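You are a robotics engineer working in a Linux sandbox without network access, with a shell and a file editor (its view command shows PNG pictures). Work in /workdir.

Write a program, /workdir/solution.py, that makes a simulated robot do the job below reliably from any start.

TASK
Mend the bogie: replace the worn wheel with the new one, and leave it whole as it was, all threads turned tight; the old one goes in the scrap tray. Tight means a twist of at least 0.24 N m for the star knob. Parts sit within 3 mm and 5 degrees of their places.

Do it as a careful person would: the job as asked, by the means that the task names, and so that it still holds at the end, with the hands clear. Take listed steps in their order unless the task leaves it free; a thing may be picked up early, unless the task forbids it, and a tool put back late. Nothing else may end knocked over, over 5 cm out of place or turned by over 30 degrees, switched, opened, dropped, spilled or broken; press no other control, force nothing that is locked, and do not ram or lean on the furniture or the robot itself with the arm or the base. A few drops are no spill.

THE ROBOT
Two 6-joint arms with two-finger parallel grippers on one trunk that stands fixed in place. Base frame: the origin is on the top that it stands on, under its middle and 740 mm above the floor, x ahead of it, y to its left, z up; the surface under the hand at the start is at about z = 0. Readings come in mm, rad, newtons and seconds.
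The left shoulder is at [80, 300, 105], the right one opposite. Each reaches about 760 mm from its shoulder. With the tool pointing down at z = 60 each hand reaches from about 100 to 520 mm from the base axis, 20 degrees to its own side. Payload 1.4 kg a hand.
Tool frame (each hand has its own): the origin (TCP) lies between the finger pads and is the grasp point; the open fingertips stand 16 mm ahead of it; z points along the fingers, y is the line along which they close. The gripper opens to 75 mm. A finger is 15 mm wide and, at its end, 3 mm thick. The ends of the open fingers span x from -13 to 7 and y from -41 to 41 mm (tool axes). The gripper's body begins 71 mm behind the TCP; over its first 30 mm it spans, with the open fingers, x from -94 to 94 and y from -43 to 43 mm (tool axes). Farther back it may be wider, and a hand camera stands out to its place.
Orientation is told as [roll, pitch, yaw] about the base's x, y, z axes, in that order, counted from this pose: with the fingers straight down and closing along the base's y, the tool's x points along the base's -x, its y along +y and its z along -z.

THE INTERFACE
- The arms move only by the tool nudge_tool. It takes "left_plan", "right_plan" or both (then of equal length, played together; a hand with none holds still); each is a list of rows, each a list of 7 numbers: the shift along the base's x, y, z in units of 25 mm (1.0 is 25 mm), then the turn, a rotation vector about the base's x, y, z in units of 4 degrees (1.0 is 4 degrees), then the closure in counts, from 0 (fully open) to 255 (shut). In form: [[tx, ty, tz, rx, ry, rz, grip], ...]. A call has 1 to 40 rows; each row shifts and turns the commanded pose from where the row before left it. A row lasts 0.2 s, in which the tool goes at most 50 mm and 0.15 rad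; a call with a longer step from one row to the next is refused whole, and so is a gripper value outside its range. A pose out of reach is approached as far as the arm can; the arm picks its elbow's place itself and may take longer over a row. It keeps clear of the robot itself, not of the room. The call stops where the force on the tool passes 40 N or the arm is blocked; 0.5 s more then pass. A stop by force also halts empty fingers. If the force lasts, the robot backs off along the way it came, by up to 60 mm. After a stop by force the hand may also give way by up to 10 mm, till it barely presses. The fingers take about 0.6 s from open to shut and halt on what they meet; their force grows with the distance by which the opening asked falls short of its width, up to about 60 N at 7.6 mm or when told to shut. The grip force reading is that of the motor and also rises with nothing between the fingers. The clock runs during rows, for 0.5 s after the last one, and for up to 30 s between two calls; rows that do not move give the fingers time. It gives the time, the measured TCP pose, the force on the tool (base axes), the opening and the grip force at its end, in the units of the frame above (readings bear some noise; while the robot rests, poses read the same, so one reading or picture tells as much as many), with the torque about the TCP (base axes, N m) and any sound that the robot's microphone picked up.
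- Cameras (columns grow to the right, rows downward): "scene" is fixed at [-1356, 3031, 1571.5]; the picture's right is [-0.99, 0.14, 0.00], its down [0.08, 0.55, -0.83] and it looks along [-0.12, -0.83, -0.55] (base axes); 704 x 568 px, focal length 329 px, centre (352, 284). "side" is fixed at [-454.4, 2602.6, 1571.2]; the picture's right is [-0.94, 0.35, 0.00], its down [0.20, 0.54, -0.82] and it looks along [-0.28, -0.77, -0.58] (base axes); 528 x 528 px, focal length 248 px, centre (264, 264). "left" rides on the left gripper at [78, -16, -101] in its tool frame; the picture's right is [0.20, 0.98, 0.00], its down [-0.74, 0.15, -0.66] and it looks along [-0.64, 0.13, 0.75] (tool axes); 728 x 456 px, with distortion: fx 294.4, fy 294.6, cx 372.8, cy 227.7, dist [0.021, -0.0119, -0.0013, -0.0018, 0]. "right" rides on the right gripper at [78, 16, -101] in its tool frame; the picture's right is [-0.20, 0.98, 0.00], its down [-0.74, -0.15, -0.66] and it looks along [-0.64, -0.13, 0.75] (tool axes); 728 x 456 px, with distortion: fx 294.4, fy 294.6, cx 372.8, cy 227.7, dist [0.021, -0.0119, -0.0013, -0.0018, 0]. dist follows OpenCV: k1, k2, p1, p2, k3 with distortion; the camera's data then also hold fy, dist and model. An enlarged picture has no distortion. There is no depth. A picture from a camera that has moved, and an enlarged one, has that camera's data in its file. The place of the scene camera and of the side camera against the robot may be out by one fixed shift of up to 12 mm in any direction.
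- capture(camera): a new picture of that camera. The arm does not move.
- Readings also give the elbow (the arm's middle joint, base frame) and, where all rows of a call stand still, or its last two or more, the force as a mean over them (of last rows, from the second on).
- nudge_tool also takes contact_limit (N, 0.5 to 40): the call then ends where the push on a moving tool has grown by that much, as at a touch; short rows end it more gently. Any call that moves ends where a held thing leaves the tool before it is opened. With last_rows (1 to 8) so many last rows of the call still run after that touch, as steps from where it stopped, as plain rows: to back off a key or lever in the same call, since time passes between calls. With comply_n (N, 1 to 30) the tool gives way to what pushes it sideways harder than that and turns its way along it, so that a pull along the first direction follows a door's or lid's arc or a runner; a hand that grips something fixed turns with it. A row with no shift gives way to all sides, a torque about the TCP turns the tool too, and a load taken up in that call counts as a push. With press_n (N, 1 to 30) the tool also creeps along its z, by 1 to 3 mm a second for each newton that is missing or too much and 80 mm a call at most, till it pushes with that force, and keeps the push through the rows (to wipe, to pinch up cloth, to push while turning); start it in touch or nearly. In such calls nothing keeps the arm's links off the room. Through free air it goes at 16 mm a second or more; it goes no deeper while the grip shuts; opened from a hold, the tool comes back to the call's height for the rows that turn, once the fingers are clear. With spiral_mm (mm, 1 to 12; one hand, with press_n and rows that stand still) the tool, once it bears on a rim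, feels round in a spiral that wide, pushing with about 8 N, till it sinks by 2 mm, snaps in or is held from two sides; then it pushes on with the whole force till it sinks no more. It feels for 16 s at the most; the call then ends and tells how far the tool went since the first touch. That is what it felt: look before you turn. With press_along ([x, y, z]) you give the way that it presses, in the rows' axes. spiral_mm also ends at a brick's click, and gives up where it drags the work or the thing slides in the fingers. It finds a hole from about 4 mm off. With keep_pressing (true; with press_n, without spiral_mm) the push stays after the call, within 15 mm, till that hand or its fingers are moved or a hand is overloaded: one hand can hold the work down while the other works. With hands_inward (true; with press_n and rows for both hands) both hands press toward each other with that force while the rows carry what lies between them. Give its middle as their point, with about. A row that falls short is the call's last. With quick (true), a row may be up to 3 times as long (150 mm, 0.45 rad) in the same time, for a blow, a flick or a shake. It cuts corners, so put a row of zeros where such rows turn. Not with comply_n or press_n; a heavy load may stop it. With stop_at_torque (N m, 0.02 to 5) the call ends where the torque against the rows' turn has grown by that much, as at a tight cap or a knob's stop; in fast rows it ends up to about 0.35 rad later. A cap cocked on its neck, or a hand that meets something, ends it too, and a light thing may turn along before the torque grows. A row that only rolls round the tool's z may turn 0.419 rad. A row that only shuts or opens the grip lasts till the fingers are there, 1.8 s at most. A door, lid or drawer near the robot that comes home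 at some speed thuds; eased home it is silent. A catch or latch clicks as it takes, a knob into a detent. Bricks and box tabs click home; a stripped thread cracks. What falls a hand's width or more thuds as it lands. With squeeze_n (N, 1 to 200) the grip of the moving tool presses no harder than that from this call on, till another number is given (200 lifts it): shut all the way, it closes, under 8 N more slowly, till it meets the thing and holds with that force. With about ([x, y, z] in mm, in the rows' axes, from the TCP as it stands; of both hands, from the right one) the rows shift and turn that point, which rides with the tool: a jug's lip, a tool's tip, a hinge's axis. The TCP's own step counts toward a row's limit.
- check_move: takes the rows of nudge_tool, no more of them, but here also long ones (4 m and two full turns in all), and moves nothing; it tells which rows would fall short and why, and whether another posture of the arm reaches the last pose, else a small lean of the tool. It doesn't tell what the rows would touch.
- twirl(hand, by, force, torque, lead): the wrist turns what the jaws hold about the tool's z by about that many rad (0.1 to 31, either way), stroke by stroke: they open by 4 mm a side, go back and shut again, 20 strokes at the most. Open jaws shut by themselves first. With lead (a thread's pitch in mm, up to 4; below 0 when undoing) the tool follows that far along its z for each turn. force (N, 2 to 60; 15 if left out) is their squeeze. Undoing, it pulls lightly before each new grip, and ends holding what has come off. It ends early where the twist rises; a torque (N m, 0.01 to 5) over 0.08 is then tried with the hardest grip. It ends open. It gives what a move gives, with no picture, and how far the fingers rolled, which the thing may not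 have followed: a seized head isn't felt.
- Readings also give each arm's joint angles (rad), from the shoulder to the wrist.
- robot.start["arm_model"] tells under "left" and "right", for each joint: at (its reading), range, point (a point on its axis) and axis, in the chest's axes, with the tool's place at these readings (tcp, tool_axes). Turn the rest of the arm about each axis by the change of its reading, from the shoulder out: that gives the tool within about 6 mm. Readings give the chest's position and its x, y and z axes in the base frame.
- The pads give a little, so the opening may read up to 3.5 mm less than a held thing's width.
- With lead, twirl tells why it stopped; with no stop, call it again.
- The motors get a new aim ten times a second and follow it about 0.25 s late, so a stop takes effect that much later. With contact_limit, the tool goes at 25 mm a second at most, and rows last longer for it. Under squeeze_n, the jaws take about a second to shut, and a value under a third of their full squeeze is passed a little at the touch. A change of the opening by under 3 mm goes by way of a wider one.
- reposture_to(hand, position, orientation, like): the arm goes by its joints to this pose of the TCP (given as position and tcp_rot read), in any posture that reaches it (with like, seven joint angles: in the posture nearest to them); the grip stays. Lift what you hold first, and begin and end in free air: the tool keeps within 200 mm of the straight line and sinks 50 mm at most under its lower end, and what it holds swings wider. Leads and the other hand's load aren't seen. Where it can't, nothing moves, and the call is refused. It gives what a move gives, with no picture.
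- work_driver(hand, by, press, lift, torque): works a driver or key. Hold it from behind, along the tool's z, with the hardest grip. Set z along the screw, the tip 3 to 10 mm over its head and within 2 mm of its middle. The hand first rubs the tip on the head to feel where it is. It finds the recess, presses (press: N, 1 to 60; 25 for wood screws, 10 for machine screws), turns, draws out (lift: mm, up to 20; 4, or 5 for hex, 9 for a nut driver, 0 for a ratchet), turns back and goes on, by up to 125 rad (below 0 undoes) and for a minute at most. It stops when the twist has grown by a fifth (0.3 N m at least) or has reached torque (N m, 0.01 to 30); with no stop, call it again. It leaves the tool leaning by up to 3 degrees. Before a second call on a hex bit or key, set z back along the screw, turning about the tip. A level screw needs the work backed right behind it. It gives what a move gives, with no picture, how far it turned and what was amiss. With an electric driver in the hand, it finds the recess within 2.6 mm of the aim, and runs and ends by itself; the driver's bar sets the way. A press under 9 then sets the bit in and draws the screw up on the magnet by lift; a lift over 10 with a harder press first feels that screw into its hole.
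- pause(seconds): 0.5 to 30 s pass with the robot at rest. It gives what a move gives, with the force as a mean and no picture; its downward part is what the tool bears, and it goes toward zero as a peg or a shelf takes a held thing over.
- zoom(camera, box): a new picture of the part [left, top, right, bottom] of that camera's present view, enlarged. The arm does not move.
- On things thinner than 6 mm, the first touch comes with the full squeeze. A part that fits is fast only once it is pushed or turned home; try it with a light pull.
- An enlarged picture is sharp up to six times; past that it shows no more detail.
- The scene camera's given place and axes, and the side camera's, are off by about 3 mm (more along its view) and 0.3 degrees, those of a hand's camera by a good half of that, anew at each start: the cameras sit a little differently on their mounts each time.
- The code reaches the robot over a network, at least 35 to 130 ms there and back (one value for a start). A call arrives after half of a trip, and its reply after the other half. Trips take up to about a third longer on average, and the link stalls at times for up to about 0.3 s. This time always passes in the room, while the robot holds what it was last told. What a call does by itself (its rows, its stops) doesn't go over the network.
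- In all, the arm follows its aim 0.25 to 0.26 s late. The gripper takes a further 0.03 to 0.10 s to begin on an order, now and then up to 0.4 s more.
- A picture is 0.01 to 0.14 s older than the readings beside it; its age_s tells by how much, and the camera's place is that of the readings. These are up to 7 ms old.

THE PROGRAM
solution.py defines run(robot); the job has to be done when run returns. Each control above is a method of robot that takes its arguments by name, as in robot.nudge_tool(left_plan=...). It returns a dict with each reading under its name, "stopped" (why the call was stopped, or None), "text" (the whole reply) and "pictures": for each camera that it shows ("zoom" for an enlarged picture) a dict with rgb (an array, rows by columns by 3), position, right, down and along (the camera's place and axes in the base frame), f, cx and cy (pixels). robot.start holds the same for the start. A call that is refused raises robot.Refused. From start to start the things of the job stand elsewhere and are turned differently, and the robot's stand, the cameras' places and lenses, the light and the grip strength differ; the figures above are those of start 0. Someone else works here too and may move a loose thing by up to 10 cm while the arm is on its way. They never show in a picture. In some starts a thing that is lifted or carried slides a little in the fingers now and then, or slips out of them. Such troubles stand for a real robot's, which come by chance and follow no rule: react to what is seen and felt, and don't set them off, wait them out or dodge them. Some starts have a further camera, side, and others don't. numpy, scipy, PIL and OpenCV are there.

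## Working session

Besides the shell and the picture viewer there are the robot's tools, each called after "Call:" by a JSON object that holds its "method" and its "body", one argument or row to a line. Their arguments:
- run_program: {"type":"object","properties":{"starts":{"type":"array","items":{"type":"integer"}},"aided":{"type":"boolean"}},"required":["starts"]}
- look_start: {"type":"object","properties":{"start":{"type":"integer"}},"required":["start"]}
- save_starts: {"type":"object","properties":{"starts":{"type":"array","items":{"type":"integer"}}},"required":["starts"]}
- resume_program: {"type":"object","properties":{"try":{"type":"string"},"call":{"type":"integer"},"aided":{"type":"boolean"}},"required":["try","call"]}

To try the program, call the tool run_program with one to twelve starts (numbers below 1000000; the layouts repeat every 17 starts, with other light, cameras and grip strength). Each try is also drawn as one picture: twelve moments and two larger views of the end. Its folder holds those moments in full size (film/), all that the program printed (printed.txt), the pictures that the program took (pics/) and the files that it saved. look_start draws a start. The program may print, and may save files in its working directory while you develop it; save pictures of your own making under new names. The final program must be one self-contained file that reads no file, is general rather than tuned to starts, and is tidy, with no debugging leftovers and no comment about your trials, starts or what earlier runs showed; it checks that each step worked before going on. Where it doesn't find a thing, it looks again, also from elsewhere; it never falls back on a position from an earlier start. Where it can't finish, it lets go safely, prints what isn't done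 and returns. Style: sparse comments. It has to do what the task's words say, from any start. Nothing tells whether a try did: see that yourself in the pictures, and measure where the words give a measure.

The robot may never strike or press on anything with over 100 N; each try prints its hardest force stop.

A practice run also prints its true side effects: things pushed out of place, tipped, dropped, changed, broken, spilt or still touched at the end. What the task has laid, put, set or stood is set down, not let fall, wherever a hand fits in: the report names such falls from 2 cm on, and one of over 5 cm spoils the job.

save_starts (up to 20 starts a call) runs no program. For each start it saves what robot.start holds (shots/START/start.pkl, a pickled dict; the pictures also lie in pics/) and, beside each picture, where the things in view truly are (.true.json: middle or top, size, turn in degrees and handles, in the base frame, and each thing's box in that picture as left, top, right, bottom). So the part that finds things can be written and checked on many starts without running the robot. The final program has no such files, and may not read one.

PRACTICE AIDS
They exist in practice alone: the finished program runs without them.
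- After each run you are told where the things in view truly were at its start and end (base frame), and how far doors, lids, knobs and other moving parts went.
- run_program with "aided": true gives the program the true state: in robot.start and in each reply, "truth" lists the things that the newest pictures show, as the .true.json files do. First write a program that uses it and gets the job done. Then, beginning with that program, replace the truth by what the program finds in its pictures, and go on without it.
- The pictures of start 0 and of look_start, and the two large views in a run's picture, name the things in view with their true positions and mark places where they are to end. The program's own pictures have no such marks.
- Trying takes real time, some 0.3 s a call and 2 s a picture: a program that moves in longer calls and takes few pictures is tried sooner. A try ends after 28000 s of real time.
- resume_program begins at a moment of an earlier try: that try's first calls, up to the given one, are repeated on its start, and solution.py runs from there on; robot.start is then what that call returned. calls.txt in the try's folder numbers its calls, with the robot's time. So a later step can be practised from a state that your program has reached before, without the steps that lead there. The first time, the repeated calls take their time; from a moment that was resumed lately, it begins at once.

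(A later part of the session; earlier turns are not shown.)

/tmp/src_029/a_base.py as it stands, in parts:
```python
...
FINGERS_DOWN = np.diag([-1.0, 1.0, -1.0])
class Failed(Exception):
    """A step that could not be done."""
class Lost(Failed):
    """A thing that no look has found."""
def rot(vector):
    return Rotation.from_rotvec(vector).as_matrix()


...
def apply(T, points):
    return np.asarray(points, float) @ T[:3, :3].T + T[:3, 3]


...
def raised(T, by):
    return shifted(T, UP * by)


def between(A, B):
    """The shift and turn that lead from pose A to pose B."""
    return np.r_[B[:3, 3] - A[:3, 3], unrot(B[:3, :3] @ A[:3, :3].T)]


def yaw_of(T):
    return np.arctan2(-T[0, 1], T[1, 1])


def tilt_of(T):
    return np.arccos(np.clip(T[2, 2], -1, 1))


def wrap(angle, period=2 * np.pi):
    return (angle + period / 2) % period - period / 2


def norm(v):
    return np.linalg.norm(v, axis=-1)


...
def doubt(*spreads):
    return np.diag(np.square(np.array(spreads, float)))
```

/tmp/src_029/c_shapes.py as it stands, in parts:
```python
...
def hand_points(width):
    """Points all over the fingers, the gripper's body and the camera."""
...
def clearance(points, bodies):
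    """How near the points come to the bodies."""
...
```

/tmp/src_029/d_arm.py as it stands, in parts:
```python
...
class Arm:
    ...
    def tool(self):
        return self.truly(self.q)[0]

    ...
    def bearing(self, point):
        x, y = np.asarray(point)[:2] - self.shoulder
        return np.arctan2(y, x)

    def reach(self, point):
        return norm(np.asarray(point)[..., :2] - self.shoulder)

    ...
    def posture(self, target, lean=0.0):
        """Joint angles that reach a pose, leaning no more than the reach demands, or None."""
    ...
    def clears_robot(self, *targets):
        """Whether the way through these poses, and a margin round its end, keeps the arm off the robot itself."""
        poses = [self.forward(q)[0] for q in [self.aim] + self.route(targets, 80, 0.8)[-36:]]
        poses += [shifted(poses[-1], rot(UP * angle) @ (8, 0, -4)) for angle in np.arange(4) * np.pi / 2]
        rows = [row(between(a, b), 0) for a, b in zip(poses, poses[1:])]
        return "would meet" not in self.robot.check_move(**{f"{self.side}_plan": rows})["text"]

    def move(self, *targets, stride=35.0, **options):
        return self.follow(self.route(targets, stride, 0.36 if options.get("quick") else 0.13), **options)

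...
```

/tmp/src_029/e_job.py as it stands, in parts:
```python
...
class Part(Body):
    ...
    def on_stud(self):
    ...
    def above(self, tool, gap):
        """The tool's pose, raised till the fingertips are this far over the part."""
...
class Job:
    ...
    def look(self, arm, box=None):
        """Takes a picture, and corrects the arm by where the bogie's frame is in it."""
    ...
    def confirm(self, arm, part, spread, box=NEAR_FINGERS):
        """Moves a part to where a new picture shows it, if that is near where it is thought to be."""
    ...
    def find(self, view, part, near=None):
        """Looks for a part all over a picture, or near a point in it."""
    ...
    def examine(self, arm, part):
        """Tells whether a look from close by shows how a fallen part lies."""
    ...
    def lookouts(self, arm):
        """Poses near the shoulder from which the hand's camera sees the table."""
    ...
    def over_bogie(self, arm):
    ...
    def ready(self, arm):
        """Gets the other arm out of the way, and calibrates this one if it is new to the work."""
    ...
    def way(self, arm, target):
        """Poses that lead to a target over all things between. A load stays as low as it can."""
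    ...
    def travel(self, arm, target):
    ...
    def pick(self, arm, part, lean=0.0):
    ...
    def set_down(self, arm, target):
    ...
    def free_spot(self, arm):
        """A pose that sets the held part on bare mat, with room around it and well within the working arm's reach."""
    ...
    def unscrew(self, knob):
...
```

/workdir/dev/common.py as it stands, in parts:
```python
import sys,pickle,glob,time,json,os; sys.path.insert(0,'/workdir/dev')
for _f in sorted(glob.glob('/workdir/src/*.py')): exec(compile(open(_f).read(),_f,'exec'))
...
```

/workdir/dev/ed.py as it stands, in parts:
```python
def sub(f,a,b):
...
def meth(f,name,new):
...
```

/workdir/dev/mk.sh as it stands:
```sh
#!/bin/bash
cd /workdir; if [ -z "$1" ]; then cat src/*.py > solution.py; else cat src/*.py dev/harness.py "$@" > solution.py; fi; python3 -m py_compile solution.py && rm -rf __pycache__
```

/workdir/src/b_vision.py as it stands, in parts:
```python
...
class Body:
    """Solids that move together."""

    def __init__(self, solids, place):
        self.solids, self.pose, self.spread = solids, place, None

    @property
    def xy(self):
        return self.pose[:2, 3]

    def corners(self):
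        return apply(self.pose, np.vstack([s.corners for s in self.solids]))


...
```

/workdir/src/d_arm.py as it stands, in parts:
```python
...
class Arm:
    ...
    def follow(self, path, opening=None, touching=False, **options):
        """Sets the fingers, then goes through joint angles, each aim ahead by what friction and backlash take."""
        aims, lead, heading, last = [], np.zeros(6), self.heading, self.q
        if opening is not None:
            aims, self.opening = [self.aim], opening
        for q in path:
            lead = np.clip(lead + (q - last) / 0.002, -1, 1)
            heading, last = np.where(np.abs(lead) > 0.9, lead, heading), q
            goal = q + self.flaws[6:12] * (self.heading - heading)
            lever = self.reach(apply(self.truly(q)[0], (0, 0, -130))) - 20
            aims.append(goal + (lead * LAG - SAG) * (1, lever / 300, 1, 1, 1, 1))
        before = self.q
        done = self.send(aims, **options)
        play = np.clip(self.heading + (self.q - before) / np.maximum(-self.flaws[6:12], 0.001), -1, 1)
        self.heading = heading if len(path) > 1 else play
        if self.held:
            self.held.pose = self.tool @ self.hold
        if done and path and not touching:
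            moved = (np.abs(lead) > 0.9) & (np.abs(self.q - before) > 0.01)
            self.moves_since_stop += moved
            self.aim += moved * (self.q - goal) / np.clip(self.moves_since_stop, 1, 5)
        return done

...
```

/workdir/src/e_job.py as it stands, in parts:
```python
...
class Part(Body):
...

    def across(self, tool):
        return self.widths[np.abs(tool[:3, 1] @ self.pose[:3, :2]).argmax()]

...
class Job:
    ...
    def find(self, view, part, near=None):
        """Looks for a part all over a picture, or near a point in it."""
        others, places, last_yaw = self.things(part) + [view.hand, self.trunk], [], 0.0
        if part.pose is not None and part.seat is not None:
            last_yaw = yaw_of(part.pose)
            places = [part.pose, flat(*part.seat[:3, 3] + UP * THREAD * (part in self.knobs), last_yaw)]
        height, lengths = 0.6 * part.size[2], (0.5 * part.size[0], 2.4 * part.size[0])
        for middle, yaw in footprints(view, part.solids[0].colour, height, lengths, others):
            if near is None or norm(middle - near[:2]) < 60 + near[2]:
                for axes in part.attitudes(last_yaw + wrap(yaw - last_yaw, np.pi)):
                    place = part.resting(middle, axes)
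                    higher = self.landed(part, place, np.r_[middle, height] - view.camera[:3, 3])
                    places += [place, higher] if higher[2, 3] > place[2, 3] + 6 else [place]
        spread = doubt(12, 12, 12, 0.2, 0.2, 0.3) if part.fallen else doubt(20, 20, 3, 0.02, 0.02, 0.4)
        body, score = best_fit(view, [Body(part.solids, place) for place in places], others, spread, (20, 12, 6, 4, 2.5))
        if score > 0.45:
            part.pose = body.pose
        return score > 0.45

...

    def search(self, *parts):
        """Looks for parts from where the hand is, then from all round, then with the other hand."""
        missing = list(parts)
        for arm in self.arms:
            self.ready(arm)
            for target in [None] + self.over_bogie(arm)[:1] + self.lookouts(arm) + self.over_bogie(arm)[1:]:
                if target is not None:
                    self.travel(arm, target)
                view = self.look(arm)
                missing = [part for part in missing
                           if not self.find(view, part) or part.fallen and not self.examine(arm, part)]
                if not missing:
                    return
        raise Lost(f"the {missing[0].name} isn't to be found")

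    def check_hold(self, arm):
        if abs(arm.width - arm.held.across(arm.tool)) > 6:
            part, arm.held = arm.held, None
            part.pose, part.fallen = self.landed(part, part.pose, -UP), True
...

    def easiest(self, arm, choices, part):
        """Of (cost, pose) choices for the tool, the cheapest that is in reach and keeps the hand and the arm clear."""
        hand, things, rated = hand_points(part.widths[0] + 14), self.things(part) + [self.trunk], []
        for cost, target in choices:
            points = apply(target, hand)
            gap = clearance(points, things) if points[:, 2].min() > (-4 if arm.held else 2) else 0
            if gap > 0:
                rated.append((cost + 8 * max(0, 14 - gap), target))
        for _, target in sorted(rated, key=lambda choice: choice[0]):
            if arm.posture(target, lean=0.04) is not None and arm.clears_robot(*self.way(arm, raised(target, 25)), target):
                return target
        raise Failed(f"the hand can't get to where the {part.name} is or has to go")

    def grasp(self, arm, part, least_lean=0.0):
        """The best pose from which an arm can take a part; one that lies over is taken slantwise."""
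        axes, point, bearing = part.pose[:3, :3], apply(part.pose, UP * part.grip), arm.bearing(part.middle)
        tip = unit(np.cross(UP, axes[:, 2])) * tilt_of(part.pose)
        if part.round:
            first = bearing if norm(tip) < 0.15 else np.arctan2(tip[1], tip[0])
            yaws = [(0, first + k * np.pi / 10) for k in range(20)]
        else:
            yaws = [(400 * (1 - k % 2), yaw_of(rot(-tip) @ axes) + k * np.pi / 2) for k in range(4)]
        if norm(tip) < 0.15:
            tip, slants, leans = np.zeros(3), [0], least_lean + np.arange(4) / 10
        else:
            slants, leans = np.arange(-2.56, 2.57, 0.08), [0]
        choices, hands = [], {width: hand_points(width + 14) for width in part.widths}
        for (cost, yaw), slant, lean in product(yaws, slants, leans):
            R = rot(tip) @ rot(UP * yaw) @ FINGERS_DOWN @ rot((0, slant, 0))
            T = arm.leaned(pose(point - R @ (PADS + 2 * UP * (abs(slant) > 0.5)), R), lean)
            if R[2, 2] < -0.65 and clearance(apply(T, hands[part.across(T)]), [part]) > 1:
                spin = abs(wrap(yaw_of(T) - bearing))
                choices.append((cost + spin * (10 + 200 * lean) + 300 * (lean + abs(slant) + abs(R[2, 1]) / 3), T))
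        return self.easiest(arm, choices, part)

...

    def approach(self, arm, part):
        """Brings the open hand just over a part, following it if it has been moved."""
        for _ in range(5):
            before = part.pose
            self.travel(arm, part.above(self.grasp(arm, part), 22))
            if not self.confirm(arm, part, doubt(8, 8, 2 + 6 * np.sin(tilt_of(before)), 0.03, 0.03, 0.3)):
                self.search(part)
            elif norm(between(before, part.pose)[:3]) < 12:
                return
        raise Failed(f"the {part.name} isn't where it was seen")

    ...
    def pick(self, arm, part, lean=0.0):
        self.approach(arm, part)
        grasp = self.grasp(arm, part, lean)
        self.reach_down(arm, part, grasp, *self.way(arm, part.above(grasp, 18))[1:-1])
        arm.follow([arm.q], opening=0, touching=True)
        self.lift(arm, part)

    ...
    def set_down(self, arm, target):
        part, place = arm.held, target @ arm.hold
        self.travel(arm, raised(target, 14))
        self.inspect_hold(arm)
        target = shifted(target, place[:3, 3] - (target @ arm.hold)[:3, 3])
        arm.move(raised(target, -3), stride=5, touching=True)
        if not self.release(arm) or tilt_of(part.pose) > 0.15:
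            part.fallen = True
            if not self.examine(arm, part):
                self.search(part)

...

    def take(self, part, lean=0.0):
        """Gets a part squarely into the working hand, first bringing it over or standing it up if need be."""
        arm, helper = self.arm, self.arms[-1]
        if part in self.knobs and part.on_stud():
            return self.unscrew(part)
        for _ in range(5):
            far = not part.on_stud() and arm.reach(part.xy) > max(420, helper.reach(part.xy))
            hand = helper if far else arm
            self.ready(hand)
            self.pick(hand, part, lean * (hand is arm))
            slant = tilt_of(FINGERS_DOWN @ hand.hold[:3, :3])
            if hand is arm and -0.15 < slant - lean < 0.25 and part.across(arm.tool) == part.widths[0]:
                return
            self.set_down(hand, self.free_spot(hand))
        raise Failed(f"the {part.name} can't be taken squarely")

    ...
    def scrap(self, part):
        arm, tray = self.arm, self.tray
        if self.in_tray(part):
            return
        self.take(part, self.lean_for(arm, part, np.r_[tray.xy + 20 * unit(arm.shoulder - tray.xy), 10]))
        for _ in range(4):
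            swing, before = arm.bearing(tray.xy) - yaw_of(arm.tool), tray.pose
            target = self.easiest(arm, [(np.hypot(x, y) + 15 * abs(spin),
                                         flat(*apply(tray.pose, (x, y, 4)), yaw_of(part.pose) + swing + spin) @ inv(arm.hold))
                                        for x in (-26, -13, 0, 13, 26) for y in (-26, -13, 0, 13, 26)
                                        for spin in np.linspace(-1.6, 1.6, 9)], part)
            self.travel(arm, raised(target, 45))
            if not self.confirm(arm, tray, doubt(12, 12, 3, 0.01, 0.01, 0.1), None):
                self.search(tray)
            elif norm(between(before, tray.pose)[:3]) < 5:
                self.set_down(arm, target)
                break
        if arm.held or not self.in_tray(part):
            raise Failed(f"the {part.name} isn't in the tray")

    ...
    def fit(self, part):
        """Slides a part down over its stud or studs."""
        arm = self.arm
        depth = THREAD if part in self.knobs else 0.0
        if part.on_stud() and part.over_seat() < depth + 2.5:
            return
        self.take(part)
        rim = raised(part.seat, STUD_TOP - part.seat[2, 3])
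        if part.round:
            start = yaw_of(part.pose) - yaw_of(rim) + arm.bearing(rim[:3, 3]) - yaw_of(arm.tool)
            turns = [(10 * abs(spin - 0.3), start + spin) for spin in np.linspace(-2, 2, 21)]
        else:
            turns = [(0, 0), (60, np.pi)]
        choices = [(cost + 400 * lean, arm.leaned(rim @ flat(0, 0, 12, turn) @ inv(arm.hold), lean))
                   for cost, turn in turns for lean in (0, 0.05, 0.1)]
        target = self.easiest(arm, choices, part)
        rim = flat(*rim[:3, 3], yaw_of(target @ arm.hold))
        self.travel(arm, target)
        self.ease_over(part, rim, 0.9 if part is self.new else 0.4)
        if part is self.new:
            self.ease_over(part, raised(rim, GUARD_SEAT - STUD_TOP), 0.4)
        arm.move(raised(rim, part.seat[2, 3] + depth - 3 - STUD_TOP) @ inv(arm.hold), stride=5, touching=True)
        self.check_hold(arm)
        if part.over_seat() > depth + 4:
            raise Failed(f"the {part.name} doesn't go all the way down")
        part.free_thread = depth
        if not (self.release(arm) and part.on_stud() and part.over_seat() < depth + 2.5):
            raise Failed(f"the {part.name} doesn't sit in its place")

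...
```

```bash
cd /workdir
cat > /tmp/e.py <<'E'
import sys,re; sys.path.insert(0,'/workdir/dev')
from ed import *
sub(D,"""            moved = (np.abs(lead) > 0.9) & (np.abs(self.q - before) > 0.01)
""","""            moved = (np.abs(lead) > 0.9) & (np.abs(self.q - before) > 0.01)
            moved |= (np.abs(self.q - goal) > 0.025) & (self.moves_since_stop < 3)
""")
sub(J,"""    def across(self, tool):""","""    @property
    def foot(self):
        return apply(self.pose, self.points)[:, 2].min()

    def across(self, tool):""")
sub(J,"doubt(20, 20, 3, 0.02, 0.02, 0.4)","doubt(20, 20, 6, 0.02, 0.02, 0.4)")
sub(J,"doubt(12, 12, 3, 0.01, 0.01, 0.1)","doubt(12, 12, 6, 0.02, 0.02, 0.1)")
meth(J,'search','''
    def search(self, *parts):
        """Looks for parts from where the hand is, then from all round, with each hand, and at last lying anyhow."""
        missing = list(parts)
        for arm in self.arms + [self.arm]:
            self.ready(arm)
            for target in [None] + self.over_bogie(arm)[:1] + self.lookouts(arm) + self.over_bogie(arm)[1:]:
                if target is not None:
                    self.travel(arm, target)
                view = self.look(arm)
                missing = [part for part in missing
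                           if not self.find(view, part) or part.fallen and not self.examine(arm, part)]
                if not missing:
                    return self.ready(self.arm)
            for part in missing:
                part.fallen = part is not self.tray
        raise Lost(f"the {missing[0].name} isn't to be found")
''')
meth(J,'easiest','''
    def easiest(self, arm, choices, part):
        """Of (cost, pose) choices for the tool, the cheapest that is in reach and keeps the hand and the arm clear."""
        hand, things, rated = hand_points(part.widths[0] + 14), self.things(part) + [self.trunk], []
        lowest = -4 if arm.held else 2 + part.foot * (part.foot < 8)
        for cost, target in choices:
            points = apply(target, hand)
            gap = clearance(points, things) if points[:, 2].min() > lowest else 0
            if gap > 0:
                rated.append((cost + 8 * max(0, 14 - gap), target))
        for _, target in sorted(rated, key=lambda choice: choice[0]):
            if arm.posture(target, lean=0.04) is not None:
                if arm.clears_robot(*self.way(arm, raised(target, 25)), target):
                    return target
        raise Failed(f"the {arm.side} hand can't get to where the {part.name} is or has to go")
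''')
sub(J,"""            yaws = [(400 * (1 - k % 2), yaw_of(rot(-tip) @ axes) + k * np.pi / 2) for k in range(4)]
""","""            # Best by its block's ends, from the side that lets it go back the same way round.
            facing = yaw_of(part.seat) - self.arm.bearing(part.seat[:3, 3])
            yaws = [(400 * abs(np.cos(turn)) + 80 * abs(wrap(facing + turn)), yaw_of(rot(-tip) @ axes) + turn)
                    for turn in np.arange(4) * np.pi / 2]
""")
sub(J,"turns = [(0, 0), (60, np.pi)]","turns = [(0, 0), (300, np.pi)]")
meth(J,'approach','''
    def approach(self, part):
        """Brings the better placed hand just over a part. Gives that hand, unless the part has been moved."""
        arms, before = self.arms, part.pose
        if part.on_stud():
            arms = arms[:1]
        elif self.arm.reach(part.xy) > max(400, arms[-1].reach(part.xy)):
            arms = arms[::-1]
        for arm in arms:
            self.ready(arm)
            try:
                grasp = self.grasp(arm, part)
                break
            except Failed:
                if arm is arms[-1]:
                    raise
        self.travel(arm, part.above(grasp, 22))
        if not self.confirm(arm, part, doubt(8, 8, 7, 0.03, 0.03, 0.3)):
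            return self.search(part)
        return arm if norm(between(before, part.pose)[:3]) < 15 else None
''')
sub(J,"""        self.approach(arm, part)
        grasp = self.grasp(arm, part, lean)""","""        grasp = self.grasp(arm, part, lean)""")
meth(J,'take','''
    def take(self, part, lean=0.0):
        """Gets a part squarely into the working hand, first bringing it over or standing it up if need be."""
        if part in self.knobs and part.on_stud():
            return self.unscrew(part)
        for _ in range(9):
            arm = self.approach(part)
            if arm:
                self.pick(arm, part, lean * (arm is self.arm))
                slant = tilt_of(FINGERS_DOWN @ arm.hold[:3, :3])
                if arm is self.arm and -0.15 < slant - lean < 0.25 and part.across(arm.tool) == part.widths[0]:
                    return
                self.set_down(arm, self.free_spot(arm))
        raise Failed(f"the {part.name} can't be taken squarely")
''')
sub(J,"""        arm.move(raised(target, -3), stride=5, touching=True)
        if not self.release""","""        arm.move(raised(target, -3), stride=5, touching=True)
        if arm.tool[2, 3] - target[2, 3] > 11:
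            self.bare[norm(self.cells - place[:3, 3]) < 40] = False
            raise Failed(f"the {part.name} doesn't come down")
        if not self.release""")
E
python3 /tmp/e.py; dev/mk.sh dev/full.py; awk 'length>120{print FILENAME": "FNR}' src/*.py
```

```text
src/b_vision.py: 154
src/c_shapes.py: 154
src/e_job.py: 45
src/e_job.py: 121
src/e_job.py: 315
src/e_job.py: 539
```

```bash
cd /workdir && wc -l src/*.py solution.py && ls runs | tail -20
```

```text
    89 src/a_base.py
   236 src/b_vision.py
   170 src/c_shapes.py
   240 src/d_arm.py
   672 src/e_job.py
  1498 solution.py
  2905 total
026_start0
026_start13
026_start2
026_start9
027_start0
027_start2
027_start4
027_start5
028_start1
028_start2
028_start4
028_start5
029_start1
029_start10
029_start11
029_start12
029_start14
029_start19
029_start6
029_start7
```

```bash
cd /workdir && cat src/a_base.py src/b_vision.py
```

```text
"""Replace the worn wheel of the shuttle bogie."""
from itertools import product

import cv2
import numpy as np
from scipy.ndimage import maximum_filter1d
from scipy.spatial import ConvexHull
from scipy.spatial.transform import Rotation

UP = np.array([0.0, 0.0, 1.0])
FINGERS_DOWN = np.diag([-1.0, 1.0, -1.0])


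class Failed(Exception):
    """A step that could not be done."""


class Lost(Failed):
    """A thing that no look has found."""


def rot(vector):
    return Rotation.from_rotvec(vector).as_matrix()


def unrot(matrix):
    return Rotation.from_matrix(matrix).as_rotvec()


def pose(position=(0, 0, 0), axes=None):
    T = np.eye(4)
    T[:3, 3] = position
    if axes is not None:
        T[:3, :3] = axes
    return T


def flat(x, y, z=0.0, yaw=0.0):
    return pose((x, y, z), rot(UP * yaw))


def fingers_down(xy, z, yaw):
    return pose((*xy, z), rot(UP * yaw) @ FINGERS_DOWN)


def inv(T):
    return pose(-T[:3, :3].T @ T[:3, 3], T[:3, :3].T)


def apply(T, points):
    return np.asarray(points, float) @ T[:3, :3].T + T[:3, 3]


def shifted(T, shift, turn=(0, 0, 0)):
    return pose(T[:3, 3] + shift, rot(turn) @ T[:3, :3])


def raised(T, by):
    return shifted(T, UP * by)


def between(A, B):
    """The shift and turn that lead from pose A to pose B."""
    return np.r_[B[:3, 3] - A[:3, 3], unrot(B[:3, :3] @ A[:3, :3].T)]


def yaw_of(T):
    return np.arctan2(-T[0, 1], T[1, 1])


def tilt_of(T):
    return np.arccos(np.clip(T[2, 2], -1, 1))


def wrap(angle, period=2 * np.pi):
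    return (angle + period / 2) % period - period / 2


def norm(v):
    return np.linalg.norm(v, axis=-1)


def unit(v):
    return v / (norm(v)[..., None] + 1e-12)


def doubt(*spreads):
    return np.diag(np.square(np.array(spreads, float)))

# ---------------------------------------------------------------- pictures

MAT, GREY, BLACK, YELLOW, ORANGE, BROWN, RED = range(7)
# Mean and spread of log(r/g), log(b/g) and log brightness, with the mat as the white balance.
# A colour's further rows are for glare, or for what it mirrors.
COLOURS = [(MAT, (-0.29, -0.21, -0.15), (0.06, 0.06, 0.45)),
           (GREY, (-0.02, -0.09, 0.35), (0.06, 0.08, 0.35)),
           (BLACK, (-0.02, -0.10, -0.95), (0.08, 0.11, 0.42)),
           (BLACK, (0.12, -0.45, -0.90), (0.09, 0.20, 0.36)),
           (YELLOW, (0.20, -1.60, 0.45), (0.07, 0.32, 0.38)),
           (YELLOW, (0.06, -1.00, 0.60), (0.07, 0.25, 0.22)),
           (ORANGE, (0.60, -1.42, 0.50), (0.11, 0.30, 0.40)),
           (ORANGE, (0.34, -1.05, 0.65), (0.07, 0.18, 0.22)),
           (ORANGE, (0.19, -0.66, 0.64), (0.06, 0.14, 0.20)),
           (BROWN, (0.27, -0.44, -0.20), (0.06, 0.09, 0.40)),
           (RED, (1.25, -0.20, 0.40), (0.33, 0.12, 0.40))]


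class View:
    """A picture without distortion, with its camera's pose and each pixel's colour classes."""

    def __init__(self, picture):
        self.f, self.centre = picture["f"], np.array([picture["cx"], picture["cy"]]) - 0.5
        axes = np.array([picture["right"], picture["down"], picture["along"]]).T
        self.camera = pose(picture["position"], Rotation.from_matrix(axes).as_matrix())
        rgb = np.ascontiguousarray(picture["rgb"], np.float32)
        if "dist" in picture:
            K = np.array([[self.f, 0, self.centre[0]], [0, self.f, self.centre[1]], [0, 0, 1]])
            lens = K.copy()
            lens[1, 1] = picture["fy"]
            maps = cv2.initUndistortRectifyMap(lens, np.array(picture["dist"], float), None, K,
                                               rgb.shape[1::-1], cv2.CV_32FC1)
            rgb = cv2.remap(rgb, *maps, cv2.INTER_LINEAR, borderMode=cv2.BORDER_REPLICATE)
        self.size, self.hand, self.anchored = np.array(rgb.shape[1::-1]), None, False
        self.rgb = cv2.GaussianBlur(rgb, (0, 0), 0.7)
        log = np.log(cv2.GaussianBlur(rgb, (0, 0), 1.0) + 10)
        tone = np.dstack([log[..., 0] - log[..., 1], log[..., 2] - log[..., 1], log.max(2)])
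        green = (tone[..., 0] + tone[..., 1] < -0.25) & (tone[..., 0] < -0.06) & (tone[..., 2] > 4.2)
        mat = np.median(tone[green], axis=0) if green.sum() > 3000 else np.float32([-0.2, -0.21, 4.8])
        tone += np.float32([-0.3, -0.22, 0]) - mat
        odds = np.zeros((*rgb.shape[:2], RED + 1), np.float32)
        for colour, mean, spread in COLOURS:
            off = (tone - np.float32(mean)) / np.float32(spread)
            odds[..., colour] += (1 + np.einsum("ijk,ijk->ij", off, off) / 8) ** -5.5 / np.prod(spread)
        self.classes = odds / (odds.sum(2, keepdims=True) + 1e-20)

    def project(self, points):
        c = apply(inv(self.camera), points)
        return c[..., :2] / np.maximum(c[..., 2:], 1e-3) * self.f + self.centre

    def rays(self, pixels):
        xy = (np.asarray(pixels, float) - self.centre) / self.f
        return unit(np.concatenate([xy, np.ones_like(xy[..., :1])], -1) @ self.camera[:3, :3].T)

    def at_height(self, pixels, z):
        rays, eye = self.rays(pixels), self.camera[:3, 3]
        return eye + rays * (z - eye[2]) / np.minimum(rays[..., 2:], -1e-3)

    def shows(self, pixels, margin=0):
        return np.all((pixels >= margin) & (pixels <= self.size - 1 - margin), axis=-1)

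    def chance(self, pixels, colour):
        uv = np.clip(np.rint(pixels), 0, self.size - 1).astype(int)
        return self.classes[uv[..., 1], uv[..., 0], colour]

    def sample(self, pixels):
        return cv2.remap(self.rgb, pixels.astype(np.float32), None, cv2.INTER_LINEAR,
                         borderMode=cv2.BORDER_REPLICATE)


# ---------------------------------------------------------------- shapes

class Solid:
    """A convex piece. Each row of edges is a point, its tangent and the radius of the rounding."""

    def __init__(self, colour, corners, edges, slack=0.3):
        self.colour, self.edges, self.slack = colour, np.vstack(edges), slack
        self.corners = np.array(corners, float)
        self.planes = np.unique(ConvexHull(self.corners).equations.round(4), axis=0)

    def hit(self, eye, rays, shrink=0.0):
        """How far each ray goes before it enters, and whether it does so through an end face."""
        speed = rays @ self.planes[:, :3].T + 1e-12
        reach = -(self.planes[:, :3] @ eye + self.planes[:, 3] + shrink) / speed
        entries = np.where(speed < 0, reach, -np.inf)
        enter, leave = entries.max(1), np.where(speed > 0, reach, np.inf).min(1)
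        end_face = np.abs(self.planes[entries.argmax(1), 2]) > 0.95
        return np.where((enter < leave) & (enter > 0), enter, np.inf), end_face


def line(a, b, radius=0.0, step=2.0):
    a, b = np.array(a, float), np.array(b, float)
    n = max(1, int(norm(b - a) / step))
    points = a + (np.arange(n)[:, None] + 0.5) / n * (b - a)
    return np.vstack([np.c_[points, np.tile(np.r_[unit(b - a), r], (n, 1))] for r in {radius, -radius}])


def loop(points):
    tangents = unit(np.roll(points, -1, 0) - np.roll(points, 1, 0))
    return np.c_[points, tangents, np.zeros(len(points))]


def circle(radius, z, n, x=0.0, y=0.0):
    a = np.arange(n) * 2 * np.pi / n
    return np.c_[x + radius * np.cos(a), y + radius * np.sin(a), np.full(n, float(z))]


def box(colour, xs, ys, zs, radius=0.0):
    low, high = np.array([xs, ys, zs], float).T
    picks = np.array(list(np.ndindex(2, 2, 2)), bool)
    inner = np.where(picks, high - radius, low + radius)
    edges = [line(inner[i], inner[i | bit], radius) for i in range(8) for bit in (1, 2, 4) if not i & bit]
    return Solid(colour, np.where(picks, high, low), edges, 0.3 + 0.45 * radius)


def disc(colour, radius, z0, z1, x=0.0, y=0.0):
    n = int(16 + 2.5 * radius)
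    edges = [loop(circle(radius, z1, n, x, y))]
    if abs(z1 - z0) > 0.7:
        edges += [loop(circle(radius, z0, n, x, y)), line((x, y, z0), (x, y, z1), radius, 1.5)]
    return Solid(colour, np.vstack([circle(radius, z, 24, x, y) for z in (z0, z1)]), edges)


class Body:
    """Solids that move together."""

    def __init__(self, solids, place):
        self.solids, self.pose, self.spread = solids, place, None

    @property
    def xy(self):
        return self.pose[:2, 3]

    def corners(self):
        return apply(self.pose, np.vstack([s.corners for s in self.solids]))


# ---------------------------------------------------------------- matching shapes to pictures

def cast(bodies, eye, rays, shrunk=False):
    """For each ray: distance, colour, end face or not, and index of the first body met."""
    n = len(rays)
    depth, colour, face, owner = np.full(n, np.inf), np.full(n, MAT), np.zeros(n, bool), np.full(n, -1)
    for index, body in enumerate(bodies):
        origin, local = apply(inv(body.pose), eye), rays @ body.pose[:3, :3]
        for solid in body.solids:
            d, end_face = solid.hit(origin, local, solid.slack if shrunk else 0.0)
            near = d < depth
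            depth[near], colour[near], face[near], owner[near] = d[near], solid.colour, end_face[near], index
    return depth, colour, face, owner


def outline(view, body, others):
    """The body's visible edge points, their outward normals, the colours either side, and which lie on its silhouette."""
    eye, bodies = view.camera[:3, 3], [body] + list(others)
    edges = np.vstack([s.edges for s in body.solids])
    slack = np.concatenate([np.full(len(s.edges), s.slack) for s in body.solids])
    own = np.concatenate([np.full(len(s.edges), s.colour) for s in body.solids])
    points = apply(body.pose, edges[:, :3])
    across = unit(np.cross(edges[:, 3:6] @ body.pose[:3, :3].T, points - eye))
    points = points + across * edges[:, 6:]
    keep = view.shows(view.project(points), 4)
    keep[keep] = cast(bodies, eye, unit(points[keep] - eye), True)[0] > norm(points[keep] - eye) - 0.3
    points, across, own = points[keep], across[keep], own[keep]
    step = across * (slack[keep, None] + 0.4)
    a, b = (cast(bodies, eye, unit(points + s * step - eye)) for s in (-1, 1))
    distance = norm(points - eye)
    keep = (a[1] != b[1]) | ((a[2] != b[2]) & (edges[keep, 6] == 0) & (a[3] == b[3]))
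    keep &= ((a[3] == 0) & (a[1] == own)) | ((b[3] == 0) & (b[1] == own))
    keep &= ~((a[2] | b[2]) & (a[3] == b[3]) & (np.abs(unit(points - eye) @ body.pose[:3, 2]) < 0.25))
    for side in (a, b):
        keep &= ((side[3] == 0) & (side[1] == own)) | (side[0] > distance - 3)
    flip = (a[3] != 0)[:, None]
    colours = np.where(flip, np.c_[b[1], a[1]], np.c_[a[1], b[1]])
    return points[keep], np.where(flip, -across, across)[keep], colours[keep], (a[3] != b[3])[keep]


def match(view, points, across, colours, outer, reach):
    """Seeks each edge within reach pixels along its normal: pixels found, normals and weights."""
    pixels = view.project(points)
    along = unit(view.project(points + 0.1 * np.cross(across, unit(points - view.camera[:3, 3]))) - pixels)
    normals = along[:, ::-1] * (1, -1)
    normals *= np.sign(((view.project(points + 0.1 * across) - pixels) * normals).sum(1))[:, None]
    step, side = max(0.5, reach / 20), 6
    half = int(round(reach / step))
    offsets = np.arange(-half - side, half + side + 1) * step
    track = pixels[:, None] + offsets[:, None] * normals[:, None]
    rgb = sum(view.sample(track + s * along[:, None]) for s in (-1.5, 0, 1.5)) / 3
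    slope = np.gradient(rgb, axis=1) / min(step, 1.0)
    strength = norm(slope)
    before, after = view.chance(track, colours[:, :1]), view.chance(track, colours[:, 1:])
    after[outer] = 0.6 * after[outer] + 0.4 * (1 - before[outer])
    inner = np.arange(side, side + 2 * half + 1)
    agree = (np.mean([before[:, inner - k] for k in range(2, side + 1)], 0)
             * np.mean([after[:, inner + k] for k in range(2, side + 1)], 0))
    score = np.sqrt(strength[:, inner]) * agree * np.exp(-0.5 * (offsets[inner] / reach) ** 2)
    rows = np.arange(len(points))
    best = score.argmax(1)
    weights = np.clip(agree[rows, best] * 3, 0, 1) * (agree[rows, best] > 0.08)
    weights *= (colours[:, 0] != colours[:, 1]) | (reach < 4)
    best = best + side
    best += np.array([strength[rows, best + k] for k in range(-2, 3)]).argmax(0) - 2
    left, mid, right = (strength[rows, best + k] for k in (-1, 0, 1))
    fine = np.clip(0.5 * (right - left) / np.maximum(2 * mid - left - right, 1e-3), -1, 1)
    weights *= np.clip((mid - 3) / 10, 0, 1)
    return pixels + (offsets[best] + fine * step)[:, None] * normals, normals, weights


def track(view, body, others, spread, reaches=(16, 8, 4, 2.5)):
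    """Moves the body onto its edges in the picture and gives the share of its silhouette that fits.

    spread is the covariance of its pose along and about its own axes, in mm and rad."""
    prior, share, body.spread = body.pose, 0.0, spread
    stiffness = np.linalg.inv(spread)
    for reach in reaches:
        points, across, colours, outer = outline(view, body, others)
        if len(points) < 12:
            return 0.0
        found, normals, weights = match(view, points, across, colours, outer, reach)
        local = apply(inv(body.pose), points)
        for scale in np.geomspace(reach, max(0.5, reach / 6), 6):
            pixels = view.project(apply(body.pose, local))
            miss = ((found - pixels) * normals).sum(1)
            slope = np.array([((view.project(apply(body.pose, local + 0.01 * e)) - pixels) * normals).sum(1)
                              for e in np.eye(3)]).T / 0.01
            J = np.c_[slope, np.cross(local, slope)]
            w = weights / (1 + (miss / scale) ** 2) ** 2 / (1 + 1.5 * scale) ** 2
            off = between(np.eye(4), inv(prior) @ body.pose)
            body.spread = np.linalg.inv(J.T @ (J * w[:, None]) + stiffness)
            move = body.spread @ (J.T @ (w * miss) - stiffness @ off)
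            body.pose = body.pose @ pose(move[:3], rot(move[3:]))
        share = np.sum(outer & (np.abs(miss) < max(1.2, reach / 3)) & (weights > 0.1)) / max(outer.sum(), 1)
        body.debug = (local, found, normals, weights, miss)
    return share
```

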